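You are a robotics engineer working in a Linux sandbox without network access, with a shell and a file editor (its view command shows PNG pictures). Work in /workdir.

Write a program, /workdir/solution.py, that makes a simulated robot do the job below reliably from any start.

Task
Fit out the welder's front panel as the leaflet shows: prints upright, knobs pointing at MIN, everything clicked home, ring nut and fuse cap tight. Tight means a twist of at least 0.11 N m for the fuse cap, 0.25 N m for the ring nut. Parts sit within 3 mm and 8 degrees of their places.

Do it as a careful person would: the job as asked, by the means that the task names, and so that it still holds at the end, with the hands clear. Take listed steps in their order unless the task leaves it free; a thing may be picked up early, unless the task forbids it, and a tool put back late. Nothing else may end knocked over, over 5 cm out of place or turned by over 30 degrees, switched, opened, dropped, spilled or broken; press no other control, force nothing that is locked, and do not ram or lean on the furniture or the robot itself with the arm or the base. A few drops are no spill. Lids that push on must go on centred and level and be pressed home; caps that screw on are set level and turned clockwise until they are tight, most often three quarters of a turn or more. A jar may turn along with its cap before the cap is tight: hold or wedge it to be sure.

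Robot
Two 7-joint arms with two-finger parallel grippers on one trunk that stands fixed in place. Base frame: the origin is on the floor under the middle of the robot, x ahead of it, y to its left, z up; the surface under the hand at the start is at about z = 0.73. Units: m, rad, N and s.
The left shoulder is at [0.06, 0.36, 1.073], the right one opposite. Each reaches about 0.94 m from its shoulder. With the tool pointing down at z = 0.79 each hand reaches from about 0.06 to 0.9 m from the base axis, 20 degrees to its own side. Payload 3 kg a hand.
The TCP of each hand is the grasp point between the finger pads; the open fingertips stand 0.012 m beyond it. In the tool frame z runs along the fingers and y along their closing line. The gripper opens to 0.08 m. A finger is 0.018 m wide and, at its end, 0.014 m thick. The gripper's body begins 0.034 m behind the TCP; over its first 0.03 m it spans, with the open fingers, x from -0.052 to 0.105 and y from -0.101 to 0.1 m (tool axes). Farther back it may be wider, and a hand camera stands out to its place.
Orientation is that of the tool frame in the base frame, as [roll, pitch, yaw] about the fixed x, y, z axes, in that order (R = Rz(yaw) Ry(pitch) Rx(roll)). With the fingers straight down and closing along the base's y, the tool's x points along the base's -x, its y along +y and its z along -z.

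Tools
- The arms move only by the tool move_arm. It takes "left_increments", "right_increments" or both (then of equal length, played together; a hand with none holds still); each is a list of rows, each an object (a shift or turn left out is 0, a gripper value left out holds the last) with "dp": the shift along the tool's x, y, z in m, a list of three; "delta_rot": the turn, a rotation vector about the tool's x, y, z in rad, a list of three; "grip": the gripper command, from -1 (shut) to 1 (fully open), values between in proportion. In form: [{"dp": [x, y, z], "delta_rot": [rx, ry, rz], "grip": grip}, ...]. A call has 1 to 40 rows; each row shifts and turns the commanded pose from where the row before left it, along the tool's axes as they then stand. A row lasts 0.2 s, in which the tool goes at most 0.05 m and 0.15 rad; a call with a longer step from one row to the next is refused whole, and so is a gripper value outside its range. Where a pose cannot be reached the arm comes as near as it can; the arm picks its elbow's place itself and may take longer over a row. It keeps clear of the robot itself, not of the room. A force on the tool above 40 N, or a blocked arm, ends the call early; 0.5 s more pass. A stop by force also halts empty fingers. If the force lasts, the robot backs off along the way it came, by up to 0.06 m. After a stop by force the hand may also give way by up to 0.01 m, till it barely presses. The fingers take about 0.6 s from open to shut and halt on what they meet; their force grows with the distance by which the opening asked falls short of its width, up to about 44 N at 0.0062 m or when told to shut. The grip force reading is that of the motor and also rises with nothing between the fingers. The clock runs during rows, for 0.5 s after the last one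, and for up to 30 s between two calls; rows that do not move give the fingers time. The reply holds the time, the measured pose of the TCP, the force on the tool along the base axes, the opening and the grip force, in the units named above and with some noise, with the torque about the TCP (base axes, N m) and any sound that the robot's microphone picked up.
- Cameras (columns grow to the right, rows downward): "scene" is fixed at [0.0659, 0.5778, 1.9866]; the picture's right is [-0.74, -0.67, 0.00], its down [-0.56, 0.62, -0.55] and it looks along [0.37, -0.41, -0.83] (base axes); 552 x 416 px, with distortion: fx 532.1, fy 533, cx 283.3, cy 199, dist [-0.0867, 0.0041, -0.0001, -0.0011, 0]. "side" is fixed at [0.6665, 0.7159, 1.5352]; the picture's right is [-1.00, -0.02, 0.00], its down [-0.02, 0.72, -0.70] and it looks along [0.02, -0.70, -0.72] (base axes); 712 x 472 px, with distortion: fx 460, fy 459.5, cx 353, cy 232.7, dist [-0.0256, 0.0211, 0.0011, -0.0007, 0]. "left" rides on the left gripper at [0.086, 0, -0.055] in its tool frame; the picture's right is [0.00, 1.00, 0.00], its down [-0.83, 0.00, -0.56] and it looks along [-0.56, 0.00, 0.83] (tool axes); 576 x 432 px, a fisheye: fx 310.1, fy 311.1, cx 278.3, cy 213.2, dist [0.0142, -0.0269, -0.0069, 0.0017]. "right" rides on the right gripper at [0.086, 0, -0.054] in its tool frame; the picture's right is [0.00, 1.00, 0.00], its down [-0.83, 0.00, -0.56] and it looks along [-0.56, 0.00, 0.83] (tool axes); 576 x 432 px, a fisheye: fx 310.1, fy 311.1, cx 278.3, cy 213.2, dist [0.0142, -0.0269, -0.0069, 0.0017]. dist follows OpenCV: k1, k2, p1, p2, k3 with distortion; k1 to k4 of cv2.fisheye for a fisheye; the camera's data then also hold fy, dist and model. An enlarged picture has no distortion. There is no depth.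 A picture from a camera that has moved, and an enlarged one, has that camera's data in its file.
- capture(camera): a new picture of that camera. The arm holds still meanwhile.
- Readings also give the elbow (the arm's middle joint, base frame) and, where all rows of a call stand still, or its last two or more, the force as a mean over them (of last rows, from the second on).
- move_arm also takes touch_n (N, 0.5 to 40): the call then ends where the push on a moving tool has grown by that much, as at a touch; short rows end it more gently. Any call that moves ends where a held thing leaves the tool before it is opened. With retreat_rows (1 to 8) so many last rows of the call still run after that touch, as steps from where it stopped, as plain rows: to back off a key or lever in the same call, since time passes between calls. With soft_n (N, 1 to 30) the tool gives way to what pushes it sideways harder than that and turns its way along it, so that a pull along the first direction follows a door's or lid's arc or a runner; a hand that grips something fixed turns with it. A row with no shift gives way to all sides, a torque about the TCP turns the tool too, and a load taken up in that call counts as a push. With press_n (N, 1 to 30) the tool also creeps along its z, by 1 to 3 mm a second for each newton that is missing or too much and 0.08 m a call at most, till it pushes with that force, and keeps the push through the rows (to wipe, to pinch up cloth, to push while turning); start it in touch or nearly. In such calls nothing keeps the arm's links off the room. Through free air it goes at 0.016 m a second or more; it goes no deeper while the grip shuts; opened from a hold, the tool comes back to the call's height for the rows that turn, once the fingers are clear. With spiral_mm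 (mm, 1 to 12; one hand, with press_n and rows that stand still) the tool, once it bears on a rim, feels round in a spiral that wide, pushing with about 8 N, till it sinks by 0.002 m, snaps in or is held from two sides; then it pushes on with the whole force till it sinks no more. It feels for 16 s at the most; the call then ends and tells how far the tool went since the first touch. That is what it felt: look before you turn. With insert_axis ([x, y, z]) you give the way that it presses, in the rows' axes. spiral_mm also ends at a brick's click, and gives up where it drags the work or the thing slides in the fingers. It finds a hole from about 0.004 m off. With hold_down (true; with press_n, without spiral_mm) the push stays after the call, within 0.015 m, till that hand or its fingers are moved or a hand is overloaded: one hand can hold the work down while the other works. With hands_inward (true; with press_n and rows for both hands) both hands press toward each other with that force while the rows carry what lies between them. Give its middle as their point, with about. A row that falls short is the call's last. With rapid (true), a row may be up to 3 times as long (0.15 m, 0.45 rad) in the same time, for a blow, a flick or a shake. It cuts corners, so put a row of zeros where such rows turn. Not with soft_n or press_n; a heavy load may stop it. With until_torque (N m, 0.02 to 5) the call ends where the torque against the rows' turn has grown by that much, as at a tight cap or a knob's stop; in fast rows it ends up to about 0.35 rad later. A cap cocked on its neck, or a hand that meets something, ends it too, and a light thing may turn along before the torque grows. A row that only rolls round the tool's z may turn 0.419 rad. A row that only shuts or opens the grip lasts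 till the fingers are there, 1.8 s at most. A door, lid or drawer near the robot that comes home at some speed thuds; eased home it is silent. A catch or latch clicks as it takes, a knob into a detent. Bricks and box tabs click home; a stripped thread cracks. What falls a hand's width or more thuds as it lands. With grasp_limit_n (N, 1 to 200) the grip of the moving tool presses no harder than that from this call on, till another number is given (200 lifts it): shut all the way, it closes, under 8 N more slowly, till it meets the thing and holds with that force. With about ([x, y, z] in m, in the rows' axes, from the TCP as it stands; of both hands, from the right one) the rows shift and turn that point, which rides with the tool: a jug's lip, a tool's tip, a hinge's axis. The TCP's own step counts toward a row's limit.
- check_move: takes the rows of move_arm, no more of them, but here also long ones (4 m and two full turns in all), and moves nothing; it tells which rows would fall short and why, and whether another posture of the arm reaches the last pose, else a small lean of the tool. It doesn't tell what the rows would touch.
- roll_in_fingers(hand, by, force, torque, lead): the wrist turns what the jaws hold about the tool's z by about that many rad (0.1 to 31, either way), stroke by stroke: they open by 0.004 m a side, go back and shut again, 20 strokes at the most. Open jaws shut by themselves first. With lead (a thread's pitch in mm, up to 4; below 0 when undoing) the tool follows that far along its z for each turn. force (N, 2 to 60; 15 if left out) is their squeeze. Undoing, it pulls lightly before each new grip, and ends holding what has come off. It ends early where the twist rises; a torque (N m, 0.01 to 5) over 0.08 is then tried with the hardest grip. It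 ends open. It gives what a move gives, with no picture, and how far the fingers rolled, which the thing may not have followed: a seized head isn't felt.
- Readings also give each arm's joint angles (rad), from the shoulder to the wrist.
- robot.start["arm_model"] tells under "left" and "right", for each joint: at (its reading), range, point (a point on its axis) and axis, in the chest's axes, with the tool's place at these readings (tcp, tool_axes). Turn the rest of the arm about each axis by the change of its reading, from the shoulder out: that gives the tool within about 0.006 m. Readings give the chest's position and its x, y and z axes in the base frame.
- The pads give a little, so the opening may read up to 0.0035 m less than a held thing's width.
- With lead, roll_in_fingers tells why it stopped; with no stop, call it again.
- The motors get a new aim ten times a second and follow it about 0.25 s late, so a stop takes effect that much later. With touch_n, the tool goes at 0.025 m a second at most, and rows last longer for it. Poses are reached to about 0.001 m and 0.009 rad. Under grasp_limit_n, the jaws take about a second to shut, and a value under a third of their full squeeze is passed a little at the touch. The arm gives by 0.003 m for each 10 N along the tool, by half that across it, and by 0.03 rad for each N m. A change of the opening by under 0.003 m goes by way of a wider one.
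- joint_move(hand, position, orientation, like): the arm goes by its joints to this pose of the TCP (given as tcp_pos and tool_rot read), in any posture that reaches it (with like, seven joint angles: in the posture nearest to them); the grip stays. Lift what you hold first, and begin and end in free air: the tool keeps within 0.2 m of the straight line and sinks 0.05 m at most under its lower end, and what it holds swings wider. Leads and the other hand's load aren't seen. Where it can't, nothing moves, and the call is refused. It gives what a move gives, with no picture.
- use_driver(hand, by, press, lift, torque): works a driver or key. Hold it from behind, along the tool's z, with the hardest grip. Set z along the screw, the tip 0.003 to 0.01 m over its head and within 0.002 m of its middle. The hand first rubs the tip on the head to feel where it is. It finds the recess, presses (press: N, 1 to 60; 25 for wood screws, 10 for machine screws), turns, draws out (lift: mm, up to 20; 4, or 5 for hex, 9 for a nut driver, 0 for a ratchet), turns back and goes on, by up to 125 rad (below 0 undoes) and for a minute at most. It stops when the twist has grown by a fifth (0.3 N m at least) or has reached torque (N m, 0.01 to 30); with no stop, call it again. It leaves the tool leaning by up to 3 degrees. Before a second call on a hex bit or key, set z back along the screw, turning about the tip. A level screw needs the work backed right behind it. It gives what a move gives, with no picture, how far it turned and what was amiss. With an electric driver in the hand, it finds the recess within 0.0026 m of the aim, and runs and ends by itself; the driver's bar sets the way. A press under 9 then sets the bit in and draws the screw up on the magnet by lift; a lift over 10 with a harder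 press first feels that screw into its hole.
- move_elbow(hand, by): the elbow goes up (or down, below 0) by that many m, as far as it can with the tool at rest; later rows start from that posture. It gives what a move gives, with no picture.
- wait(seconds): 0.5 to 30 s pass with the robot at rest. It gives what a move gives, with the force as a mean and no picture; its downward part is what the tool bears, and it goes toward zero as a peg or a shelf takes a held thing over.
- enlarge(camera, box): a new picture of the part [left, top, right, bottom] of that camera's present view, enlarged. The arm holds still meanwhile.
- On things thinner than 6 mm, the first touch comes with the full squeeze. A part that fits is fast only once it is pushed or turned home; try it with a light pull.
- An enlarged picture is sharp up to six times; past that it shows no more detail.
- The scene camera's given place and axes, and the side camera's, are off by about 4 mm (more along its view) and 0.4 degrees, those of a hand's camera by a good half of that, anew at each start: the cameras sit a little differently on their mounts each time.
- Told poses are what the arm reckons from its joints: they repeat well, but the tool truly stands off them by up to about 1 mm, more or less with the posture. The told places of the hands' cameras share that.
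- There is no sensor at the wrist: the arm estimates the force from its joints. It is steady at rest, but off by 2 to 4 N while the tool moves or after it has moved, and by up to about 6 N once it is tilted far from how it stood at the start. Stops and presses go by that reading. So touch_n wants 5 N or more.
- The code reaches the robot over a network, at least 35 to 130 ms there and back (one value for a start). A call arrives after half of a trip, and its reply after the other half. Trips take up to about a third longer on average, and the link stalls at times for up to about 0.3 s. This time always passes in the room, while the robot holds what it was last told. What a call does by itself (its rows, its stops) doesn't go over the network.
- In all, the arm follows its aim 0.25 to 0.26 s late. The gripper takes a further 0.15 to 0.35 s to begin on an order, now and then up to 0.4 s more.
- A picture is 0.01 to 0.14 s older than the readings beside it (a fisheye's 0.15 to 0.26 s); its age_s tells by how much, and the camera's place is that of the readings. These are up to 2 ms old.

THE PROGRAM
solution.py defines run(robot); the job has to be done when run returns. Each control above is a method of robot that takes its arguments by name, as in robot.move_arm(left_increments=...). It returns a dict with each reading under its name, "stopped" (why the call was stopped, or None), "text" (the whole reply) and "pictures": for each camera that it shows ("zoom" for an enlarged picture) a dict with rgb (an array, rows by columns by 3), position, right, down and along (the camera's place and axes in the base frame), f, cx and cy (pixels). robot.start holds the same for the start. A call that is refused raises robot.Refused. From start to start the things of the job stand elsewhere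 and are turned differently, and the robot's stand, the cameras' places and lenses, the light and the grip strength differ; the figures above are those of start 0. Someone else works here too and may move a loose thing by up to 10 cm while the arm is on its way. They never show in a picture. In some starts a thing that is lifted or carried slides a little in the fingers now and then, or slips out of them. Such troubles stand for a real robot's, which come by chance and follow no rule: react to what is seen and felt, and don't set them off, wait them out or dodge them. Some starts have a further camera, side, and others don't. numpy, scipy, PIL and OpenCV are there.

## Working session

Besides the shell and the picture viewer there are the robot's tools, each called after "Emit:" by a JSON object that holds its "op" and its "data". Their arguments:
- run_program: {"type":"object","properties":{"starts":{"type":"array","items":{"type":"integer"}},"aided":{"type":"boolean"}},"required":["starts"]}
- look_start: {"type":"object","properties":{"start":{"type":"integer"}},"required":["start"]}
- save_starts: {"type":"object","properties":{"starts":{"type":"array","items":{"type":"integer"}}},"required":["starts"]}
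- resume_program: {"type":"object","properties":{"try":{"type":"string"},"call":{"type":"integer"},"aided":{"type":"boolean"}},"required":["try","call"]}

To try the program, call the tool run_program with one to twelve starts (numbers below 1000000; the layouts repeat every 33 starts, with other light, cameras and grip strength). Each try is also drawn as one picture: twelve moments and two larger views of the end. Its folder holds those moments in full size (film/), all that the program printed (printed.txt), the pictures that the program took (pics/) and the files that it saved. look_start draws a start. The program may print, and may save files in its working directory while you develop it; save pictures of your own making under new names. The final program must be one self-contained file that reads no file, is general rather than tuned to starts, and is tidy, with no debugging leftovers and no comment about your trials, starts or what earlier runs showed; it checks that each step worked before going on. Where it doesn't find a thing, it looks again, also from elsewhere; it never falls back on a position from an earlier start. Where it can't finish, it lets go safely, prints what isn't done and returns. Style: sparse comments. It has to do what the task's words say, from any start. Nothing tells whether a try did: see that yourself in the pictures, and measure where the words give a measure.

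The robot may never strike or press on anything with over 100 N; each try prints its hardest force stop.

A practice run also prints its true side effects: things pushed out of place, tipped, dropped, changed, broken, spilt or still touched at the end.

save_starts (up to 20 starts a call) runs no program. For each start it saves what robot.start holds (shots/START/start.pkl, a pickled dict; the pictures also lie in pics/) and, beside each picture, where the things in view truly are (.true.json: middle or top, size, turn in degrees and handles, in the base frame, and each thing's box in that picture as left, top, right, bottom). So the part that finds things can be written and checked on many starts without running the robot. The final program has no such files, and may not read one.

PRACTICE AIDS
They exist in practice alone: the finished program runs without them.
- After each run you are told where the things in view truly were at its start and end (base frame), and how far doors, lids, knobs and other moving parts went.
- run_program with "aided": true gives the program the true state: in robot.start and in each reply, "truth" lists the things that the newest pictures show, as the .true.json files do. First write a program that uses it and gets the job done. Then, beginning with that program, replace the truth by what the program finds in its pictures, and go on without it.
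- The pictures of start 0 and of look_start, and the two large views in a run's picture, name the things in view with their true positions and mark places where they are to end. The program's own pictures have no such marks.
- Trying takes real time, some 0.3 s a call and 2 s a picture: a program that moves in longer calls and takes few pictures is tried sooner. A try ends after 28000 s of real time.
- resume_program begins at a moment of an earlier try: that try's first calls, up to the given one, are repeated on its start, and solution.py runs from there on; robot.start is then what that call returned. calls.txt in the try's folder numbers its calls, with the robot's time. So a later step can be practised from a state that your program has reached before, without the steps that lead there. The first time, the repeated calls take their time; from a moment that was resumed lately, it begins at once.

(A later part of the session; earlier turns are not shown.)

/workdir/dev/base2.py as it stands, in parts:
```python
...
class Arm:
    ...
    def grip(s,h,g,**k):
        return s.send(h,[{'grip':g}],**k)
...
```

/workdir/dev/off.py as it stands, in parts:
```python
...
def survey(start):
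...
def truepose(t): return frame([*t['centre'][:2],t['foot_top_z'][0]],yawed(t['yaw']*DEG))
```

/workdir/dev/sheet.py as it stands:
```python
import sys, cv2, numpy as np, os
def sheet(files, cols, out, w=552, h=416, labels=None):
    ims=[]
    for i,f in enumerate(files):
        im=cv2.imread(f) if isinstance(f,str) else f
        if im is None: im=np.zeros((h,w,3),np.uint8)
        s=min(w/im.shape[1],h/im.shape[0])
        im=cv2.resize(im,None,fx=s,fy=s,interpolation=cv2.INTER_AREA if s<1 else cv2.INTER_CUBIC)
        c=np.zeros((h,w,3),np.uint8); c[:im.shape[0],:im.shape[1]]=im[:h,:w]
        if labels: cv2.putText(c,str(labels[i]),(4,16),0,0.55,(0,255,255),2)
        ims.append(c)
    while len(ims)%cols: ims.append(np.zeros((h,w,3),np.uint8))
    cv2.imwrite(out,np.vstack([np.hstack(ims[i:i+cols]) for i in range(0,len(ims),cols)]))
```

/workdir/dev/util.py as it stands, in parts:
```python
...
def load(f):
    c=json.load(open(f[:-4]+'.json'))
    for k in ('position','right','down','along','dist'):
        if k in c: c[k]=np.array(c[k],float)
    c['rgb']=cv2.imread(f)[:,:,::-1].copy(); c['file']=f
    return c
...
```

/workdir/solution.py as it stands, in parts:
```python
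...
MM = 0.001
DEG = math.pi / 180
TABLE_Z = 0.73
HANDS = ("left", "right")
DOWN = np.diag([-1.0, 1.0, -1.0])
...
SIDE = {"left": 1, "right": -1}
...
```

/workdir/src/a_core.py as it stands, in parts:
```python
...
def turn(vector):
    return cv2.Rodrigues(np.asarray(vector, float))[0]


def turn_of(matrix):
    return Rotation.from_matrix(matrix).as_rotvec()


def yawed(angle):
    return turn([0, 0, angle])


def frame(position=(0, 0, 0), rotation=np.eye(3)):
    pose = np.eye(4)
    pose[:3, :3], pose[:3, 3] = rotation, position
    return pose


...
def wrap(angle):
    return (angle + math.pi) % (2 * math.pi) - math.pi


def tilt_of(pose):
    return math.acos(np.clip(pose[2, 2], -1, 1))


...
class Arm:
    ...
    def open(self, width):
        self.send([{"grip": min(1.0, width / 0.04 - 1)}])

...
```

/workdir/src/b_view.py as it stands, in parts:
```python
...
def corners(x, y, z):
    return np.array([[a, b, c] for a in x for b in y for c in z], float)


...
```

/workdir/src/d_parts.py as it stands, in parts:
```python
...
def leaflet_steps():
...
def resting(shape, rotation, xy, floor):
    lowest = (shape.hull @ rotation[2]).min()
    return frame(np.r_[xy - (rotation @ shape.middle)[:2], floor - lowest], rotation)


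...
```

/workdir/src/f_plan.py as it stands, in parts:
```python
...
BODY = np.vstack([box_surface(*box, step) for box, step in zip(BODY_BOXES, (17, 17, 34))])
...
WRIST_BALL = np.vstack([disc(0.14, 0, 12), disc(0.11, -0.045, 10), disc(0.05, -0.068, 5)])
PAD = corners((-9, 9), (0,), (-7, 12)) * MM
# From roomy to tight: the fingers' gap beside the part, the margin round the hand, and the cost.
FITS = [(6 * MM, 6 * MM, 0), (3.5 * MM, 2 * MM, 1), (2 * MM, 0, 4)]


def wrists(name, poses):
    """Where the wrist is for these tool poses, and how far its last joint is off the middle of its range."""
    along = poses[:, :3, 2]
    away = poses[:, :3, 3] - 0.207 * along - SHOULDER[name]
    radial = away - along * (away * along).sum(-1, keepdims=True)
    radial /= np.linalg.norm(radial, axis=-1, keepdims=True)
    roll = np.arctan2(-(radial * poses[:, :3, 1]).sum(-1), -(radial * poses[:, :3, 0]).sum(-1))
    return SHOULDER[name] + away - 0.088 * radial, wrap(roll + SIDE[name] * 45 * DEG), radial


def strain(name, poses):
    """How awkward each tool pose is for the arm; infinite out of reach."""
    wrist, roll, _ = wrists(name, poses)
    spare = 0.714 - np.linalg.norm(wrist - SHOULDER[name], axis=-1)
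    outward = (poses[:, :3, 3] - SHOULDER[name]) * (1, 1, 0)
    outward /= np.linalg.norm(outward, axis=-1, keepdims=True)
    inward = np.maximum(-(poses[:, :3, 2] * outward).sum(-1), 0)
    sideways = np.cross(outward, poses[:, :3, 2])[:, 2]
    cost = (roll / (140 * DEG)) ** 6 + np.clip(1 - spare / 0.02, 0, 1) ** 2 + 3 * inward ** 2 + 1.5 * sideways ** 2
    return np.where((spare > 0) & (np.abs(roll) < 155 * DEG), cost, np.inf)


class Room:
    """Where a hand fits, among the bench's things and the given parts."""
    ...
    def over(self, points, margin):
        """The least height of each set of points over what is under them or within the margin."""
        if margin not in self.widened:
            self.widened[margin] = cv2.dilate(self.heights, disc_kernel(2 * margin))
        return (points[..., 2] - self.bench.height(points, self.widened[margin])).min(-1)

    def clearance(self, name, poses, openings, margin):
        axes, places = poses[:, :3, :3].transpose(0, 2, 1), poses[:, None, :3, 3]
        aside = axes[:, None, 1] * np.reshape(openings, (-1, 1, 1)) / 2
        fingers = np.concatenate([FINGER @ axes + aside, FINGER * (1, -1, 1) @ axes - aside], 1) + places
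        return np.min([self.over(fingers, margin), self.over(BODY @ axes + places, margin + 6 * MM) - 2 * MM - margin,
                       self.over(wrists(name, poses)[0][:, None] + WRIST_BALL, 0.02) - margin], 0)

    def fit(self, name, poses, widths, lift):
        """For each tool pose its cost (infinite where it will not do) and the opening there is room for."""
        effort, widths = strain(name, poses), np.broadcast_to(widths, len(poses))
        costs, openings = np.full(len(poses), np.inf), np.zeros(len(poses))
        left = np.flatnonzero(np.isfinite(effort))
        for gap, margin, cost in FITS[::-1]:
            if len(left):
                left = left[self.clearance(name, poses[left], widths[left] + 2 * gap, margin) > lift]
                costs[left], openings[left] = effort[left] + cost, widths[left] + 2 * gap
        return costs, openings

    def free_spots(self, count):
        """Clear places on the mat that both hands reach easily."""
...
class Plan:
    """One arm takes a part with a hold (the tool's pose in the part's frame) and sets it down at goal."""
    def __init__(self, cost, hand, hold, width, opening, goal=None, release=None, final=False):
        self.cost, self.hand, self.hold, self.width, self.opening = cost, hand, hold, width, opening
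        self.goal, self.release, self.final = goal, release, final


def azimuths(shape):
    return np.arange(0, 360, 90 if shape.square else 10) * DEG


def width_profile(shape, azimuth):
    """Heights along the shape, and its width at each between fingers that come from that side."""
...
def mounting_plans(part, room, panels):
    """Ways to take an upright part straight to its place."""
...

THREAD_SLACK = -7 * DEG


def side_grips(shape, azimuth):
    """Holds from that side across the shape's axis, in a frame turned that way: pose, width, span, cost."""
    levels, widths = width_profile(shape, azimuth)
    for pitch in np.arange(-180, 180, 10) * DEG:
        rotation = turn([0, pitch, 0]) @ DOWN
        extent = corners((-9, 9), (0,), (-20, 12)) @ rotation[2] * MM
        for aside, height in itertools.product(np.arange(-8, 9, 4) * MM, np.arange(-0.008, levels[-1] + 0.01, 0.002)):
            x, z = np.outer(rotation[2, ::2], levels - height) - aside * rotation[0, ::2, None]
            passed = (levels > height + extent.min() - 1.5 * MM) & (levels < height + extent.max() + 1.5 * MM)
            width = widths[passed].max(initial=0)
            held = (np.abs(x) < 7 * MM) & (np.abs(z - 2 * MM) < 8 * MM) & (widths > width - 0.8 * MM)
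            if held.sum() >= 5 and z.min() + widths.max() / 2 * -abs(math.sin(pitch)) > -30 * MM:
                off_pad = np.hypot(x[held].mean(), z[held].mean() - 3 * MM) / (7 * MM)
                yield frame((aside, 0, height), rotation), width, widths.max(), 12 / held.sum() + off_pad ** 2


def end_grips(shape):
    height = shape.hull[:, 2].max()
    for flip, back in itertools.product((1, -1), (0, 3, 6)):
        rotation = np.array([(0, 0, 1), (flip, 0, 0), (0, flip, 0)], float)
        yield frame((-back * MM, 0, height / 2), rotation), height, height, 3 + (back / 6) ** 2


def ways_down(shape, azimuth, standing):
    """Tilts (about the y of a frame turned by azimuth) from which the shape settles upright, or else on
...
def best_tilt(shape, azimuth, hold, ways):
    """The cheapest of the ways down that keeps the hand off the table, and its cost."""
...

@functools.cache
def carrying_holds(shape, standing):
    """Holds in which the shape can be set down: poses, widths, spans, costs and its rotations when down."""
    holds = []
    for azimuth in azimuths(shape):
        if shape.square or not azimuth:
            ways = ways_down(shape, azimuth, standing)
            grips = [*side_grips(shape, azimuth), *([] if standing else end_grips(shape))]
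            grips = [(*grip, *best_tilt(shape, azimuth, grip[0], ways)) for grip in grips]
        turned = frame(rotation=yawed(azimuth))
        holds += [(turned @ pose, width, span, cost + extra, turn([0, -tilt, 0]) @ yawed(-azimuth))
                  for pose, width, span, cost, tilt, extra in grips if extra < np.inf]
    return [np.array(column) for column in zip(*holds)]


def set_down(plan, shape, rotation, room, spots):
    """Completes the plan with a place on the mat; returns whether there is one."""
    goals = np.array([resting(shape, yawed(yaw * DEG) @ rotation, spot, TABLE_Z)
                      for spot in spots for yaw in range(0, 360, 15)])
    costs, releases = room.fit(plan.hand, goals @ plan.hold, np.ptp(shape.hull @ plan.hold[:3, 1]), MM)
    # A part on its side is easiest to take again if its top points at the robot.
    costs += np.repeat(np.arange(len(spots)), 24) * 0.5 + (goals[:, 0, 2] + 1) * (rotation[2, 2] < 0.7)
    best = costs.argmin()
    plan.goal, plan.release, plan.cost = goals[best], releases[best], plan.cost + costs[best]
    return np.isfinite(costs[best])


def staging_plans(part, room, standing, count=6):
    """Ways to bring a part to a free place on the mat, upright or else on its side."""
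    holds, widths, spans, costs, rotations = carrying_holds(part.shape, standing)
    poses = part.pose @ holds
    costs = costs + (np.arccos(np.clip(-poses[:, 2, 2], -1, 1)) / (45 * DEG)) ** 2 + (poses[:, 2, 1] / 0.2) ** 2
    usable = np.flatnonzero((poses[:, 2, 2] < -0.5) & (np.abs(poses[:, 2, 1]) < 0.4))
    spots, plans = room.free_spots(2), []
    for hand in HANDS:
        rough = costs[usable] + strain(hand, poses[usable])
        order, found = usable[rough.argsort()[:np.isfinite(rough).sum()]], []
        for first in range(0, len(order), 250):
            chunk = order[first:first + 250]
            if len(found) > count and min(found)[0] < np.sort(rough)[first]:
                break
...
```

View /workdir/view/a.png

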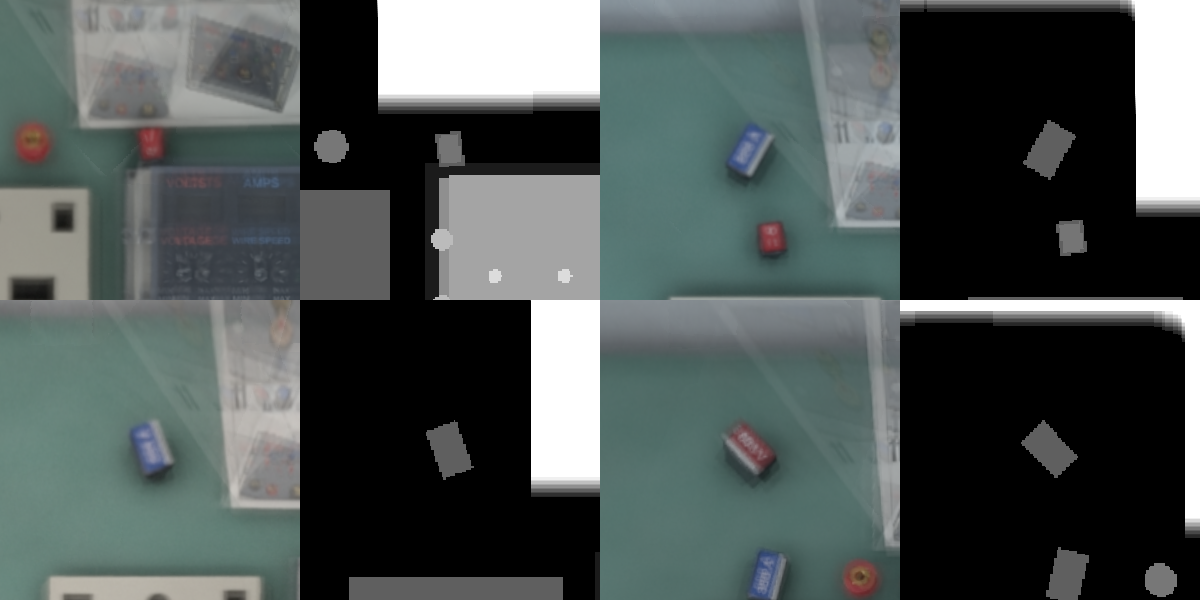

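```bash
cd /workdir; python3 - <<'EOF'
s=open('src/f_plan.py').read()
s=s.replace('''# From roomy to tight: the fingers' gap beside the part, the margin round the hand, and the cost.
FITS = [(6 * MM, 6 * MM, 0), (3.5 * MM, 2 * MM, 1), (2 * MM, 0, 4)]
''','''# From tight to roomy: the fingers' gap beside the part, the margins round fingers and body, and the cost.
FITS = [(2 * MM, 0, 0, 10), (2 * MM, 0, 5 * MM, 4), (3.5 * MM, 2 * MM, 8 * MM, 1), (6 * MM, 6 * MM, 14 * MM, 0)]
THREAD_SLACK = -7 * DEG
''').replace('''THREAD_SLACK = -7 * DEG


def side_grips''','''def side_grips''')
s=s.replace("def clearance(self, name, poses, openings, margin):","def clearance(self, name, poses, openings, margin, berth):")
s=s.replace('''self.over(BODY @ axes + places, margin + 6 * MM) - 2 * MM - margin,
                       self.over(wrists(name, poses)[0][:, None] + WRIST_BALL, 0.02) - margin], 0)''','''self.over(BODY @ axes + places, berth) - berth / 2,
                       self.over(wrists(name, poses)[0][:, None] + WRIST_BALL, berth + 0.01) - berth / 2], 0)''')
s=s.replace('''        for gap, margin, cost in FITS[::-1]:
            if len(left):
                left = left[self.clearance(name, poses[left], widths[left] + 2 * gap, margin) > lift]
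''','''        for gap, margin, berth, cost in FITS:
            if len(left):
                left = left[self.clearance(name, poses[left], widths[left] + 2 * gap, margin, berth) > lift]
''')
s=s.replace("wrap(roll + SIDE[name] * 45 * DEG), radial","wrap(roll + SIDE[name] * 45 * DEG)").replace("wrist, roll, _ = wrists","wrist, roll = wrists")
a=s.index('def side_grips'); b=s.index('def end_grips')
s=s[:a]+'''def side_grips(shape, azimuth):
    """Holds from that side across the shape's axis, in a frame turned that way: pose, width and cost."""
    levels, widths = width_profile(shape, azimuth)
    hull = shape.hull @ yawed(azimuth)
    for pitch in np.arange(-180, 180, 5 if shape.square else 10) * DEG:
        rotation = turn([0, pitch, 0]) @ DOWN
        extent = corners((-9, 9), (0,), (-20, 12)) @ rotation[2] * MM
        for aside, height in itertools.product(np.arange(-8, 9, 4) * MM, np.arange(-0.008, levels[-1] + 0.01, 0.002)):
            x, z = np.outer(rotation[2, ::2], levels - height) - aside * rotation[0, ::2, None]
            passed = (levels > height + extent.min() - 1.5 * MM) & (levels < height + extent.max() + 1.5 * MM)
            width = widths[passed].max(initial=0)
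            held = (np.abs(x) < 7 * MM) & (np.abs(z - 2 * MM) < 8 * MM) & (widths > width - 0.8 * MM)
            if held.sum() >= 5 and ((hull - (aside, 0, height)) @ rotation[:, 2]).min() > -30 * MM:
                off_pad = np.hypot(x[held].mean(), z[held].mean() - 3 * MM) / (7 * MM)
                yield frame((aside, 0, height), rotation), width, 12 / held.sum() + off_pad ** 2


'''+s[b:]
s=s.replace("rotation), height, height, 3 +","rotation), height, 3 +")
a=s.index('@functools.cache')
s=s[:a]+'''@functools.cache
def carrying_holds(shape, standing):
    """Holds in which the shape can be set down: poses, widths, costs and its rotations when down."""
    holds = []
    for azimuth in azimuths(shape):
        if shape.square or not azimuth:
            ways = ways_down(shape, azimuth, standing)
            grips = [*side_grips(shape, azimuth), *([] if standing else end_grips(shape))]
            grips = [(*grip, *best_tilt(shape, azimuth, grip[0], ways)) for grip in grips]
        turned = frame(rotation=yawed(azimuth))
        holds += [(turned @ pose, width, cost + extra, turn([0, -tilt, 0]) @ yawed(-azimuth))
                  for pose, width, cost, tilt, extra in grips if extra < np.inf]
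    return [np.array(column) for column in zip(*holds)]


def set_down(plan, shape, rotation, room, spots):
    """Completes the plan with a place on the mat; returns whether there is one."""
    goals = np.array([resting(shape, yawed(yaw * DEG) @ rotation, spot, TABLE_Z)
                      for spot in spots for yaw in range(0, 360, 15)])
    costs, releases = room.fit(plan.hand, goals @ plan.hold, np.ptp(shape.hull @ plan.hold[:3, 1]), MM)
    # A part on its side is easiest to take again if its top points at the robot.
    costs += np.repeat(np.arange(len(spots)), 24) * 0.5 + (goals[:, 0, 2] + 1) * (rotation[2, 2] < 0.7)
    best = costs.argmin()
    plan.goal, plan.release, plan.cost = goals[best], releases[best], plan.cost + costs[best]
    return np.isfinite(costs[best])


def loose_grips(shape, holds, costs):
    """Variants of the holds of a flat-sided part: off its middle, or askew so that it turns in the fingers.

    Returns which hold each comes from, that hold as it will be, the tool's pose on the part, and costs."""
    along = np.cross(holds[:, :3, 1], (0, 0, 1))
    lengths = np.ptp(along @ shape.hull.T, axis=1)
    variants = []
    for slide, skew in itertools.product(np.arange(-3, 4) / 3, np.arange(-30, 31, 10) * DEG):
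        slid = holds.copy()
        slid[:, :3, 3] += along * slide * (lengths[:, None] / 2 - 9 * MM)
        askew = slid.copy()
        askew[:, :3, :3] = yawed(skew) @ slid[:, :3, :3]
        variants.append((np.arange(len(holds)), slid, askew, costs + 2 * slide ** 2 + (skew / (13 * DEG)) ** 2))
    return [np.concatenate(column) for column in zip(*variants)]


def staging_plans(part, room, standing, loosely=False, count=5):
    """Ways to bring a part to a free place on the mat, upright or else on its side."""
    holds, widths, costs, rotations = carrying_holds(part.shape, standing)
    heights = part.pose[2, :3] @ holds[:, :3, :3]
    costs = costs + (np.arccos(np.clip(-heights[:, 2], -1, 1)) / (45 * DEG)) ** 2 + (heights[:, 1] / 0.2) ** 2
    usable = (heights[:, 2] < -0.49) & (np.abs(heights[:, 1]) < 0.45)
    holds, widths, costs, rotations = (column[usable] for column in (holds, widths, costs, rotations))
    source, grips = np.arange(len(holds)), holds
    if loosely and len(holds):
        source, holds, grips, costs = loose_grips(part.shape, holds, costs)
    poses, spots, plans = part.pose @ grips, room.free_spots(2), []
    for hand in HANDS:
        rough = costs + strain(hand, poses)
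        order, found = rough.argsort()[:np.isfinite(rough).sum()], []
        for chunk in np.split(order, range(250, len(order), 250))[:120 * bool(len(order))]:
            if len(found) > count and min(found)[0] < rough[chunk[0]] + 1:
                break
            spans = 2 * np.abs(((part.shape.hull - grips[chunk, None, :3, 3]) * grips[chunk, None, :3, 1]).sum(-1)).max(1)
            taking, openings = room.fit(hand, poses[chunk], np.minimum(spans, 0.068), 1.5 * MM)
            found += [entry for entry in zip(costs[chunk] + taking, chunk, openings) if entry[0] < np.inf]
        taken = []
        for cost, i, opening in sorted(found):
            if len(taken) < count and all(np.trace(grips[i][:3, :3].T @ other) < 2.93 for other in taken):
                taken.append(grips[i][:3, :3])
                plan = Plan(cost + 2, hand, holds[i], widths[source[i]], opening)
                plan.grip = grips[i]
                plans += [plan] if set_down(plan, part.shape, rotations[source[i]], room, spots) else []
    return plans


def plans_for(part, room, panels):
    """Ways to bring the part to its place, or nearer to that, the best first."""
    def best():
        return min((plan.cost for plan in plans), default=np.inf)

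    plans = mounting_plans(part, room, panels) if tilt_of(part.pose) < 0.01 else []
    if best() > 3.5 and part.shape is not FUSE:
        plans += staging_plans(part, room, True)
    if best() > 9 and part.shape.square:
        plans += staging_plans(part, room, True, loosely=True)
    if best() > 14 and tilt_of(part.pose) > 40 * DEG:
        plans += staging_plans(part, room, False)
    return sorted(plans, key=lambda plan: plan.cost)
'''
s=s.replace("self.goal, self.release, self.final = goal, release, final","self.grip, self.goal, self.release, self.final = hold, goal, release, final")
open('src/f_plan.py','w').write(s)
EOF
cat > /tmp/t2.py <<'EOF'
exec(open('/workdir/dev/off.py').read())
import time
D=pickle.load(open('/tmp/bench.pkl','rb')); parts=leaflet_steps()
for s in [int(a) for a in sys.argv[1:]]:
    V,T=survey(s); P,B,C=D[s]; T['fuse']=T.get('panel fuse')
    for p in parts: p.pose=truepose(T[p.name]) if T[p.name] else None; 
    o=[]; t0=time.time()
    for p in parts:
        if p.pose is not None and not T[p.name]['tilt']:
            R=Room(B,[q for q in parts if q is not p]); a=plans_for(p,R,{h:P for h in HANDS}); x=a[0] if a else None
            if x is None or x.cost>3.5: o.append(p.name[:2]+p.name.split()[-1][0]+':'+('-' if x is None else f"{'D' if x.final else 'S'}{x.hand[0]}{x.cost:.1f} p{np.degrees(np.arccos(-x.hold[2,2])):.0f} skew{np.linalg.norm(turn_of(x.hold[:3,:3].T@x.grip[:3,:3]))/DEG:.0f} at{(x.hold[:3,3]*1000).round()} w{x.width*1000:.0f}"))
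    print(s,f'{time.time()-t0:.0f}s',' | '.join(o),flush=True)
EOF
export OMP_NUM_THREADS=1 OPENBLAS_NUM_THREADS=1; time python3 /tmp/t2.py 33 35 38 39 51 52 57 60
```

```text
33 4s 
35 5s por:Sl11.1 p15 skew10 at[-0. -2. 32.] w25
38 2s por:Sl3.8 p15 skew0 at[ 4. -0. 24.] w32
39 4s amm:Sl4.6 p25 skew10 at[-9.  0. 24.] w30
51 3s amm:Sl14.8 p45 skew30 at[-24.   0.  22.] w30
52 4s vom:Sl5.7 p35 skew0 at[ 4.  0. 24.] w30 | amm:Sl5.0 p30 skew0 at[ 4.  0. 26.] w30
57 4s toc:Sr9.9 p40 skew0 at[-1.  4. 42.] w26
60 4s vom:Sl6.1 p30 skew10 at[-0. -4. 28.] w49 | por:Sl4.4 p10 skew0 at[ 0.  0. 28.] w25
real	0m36.105s
user	0m35.553s
sys	0m0.488s
```

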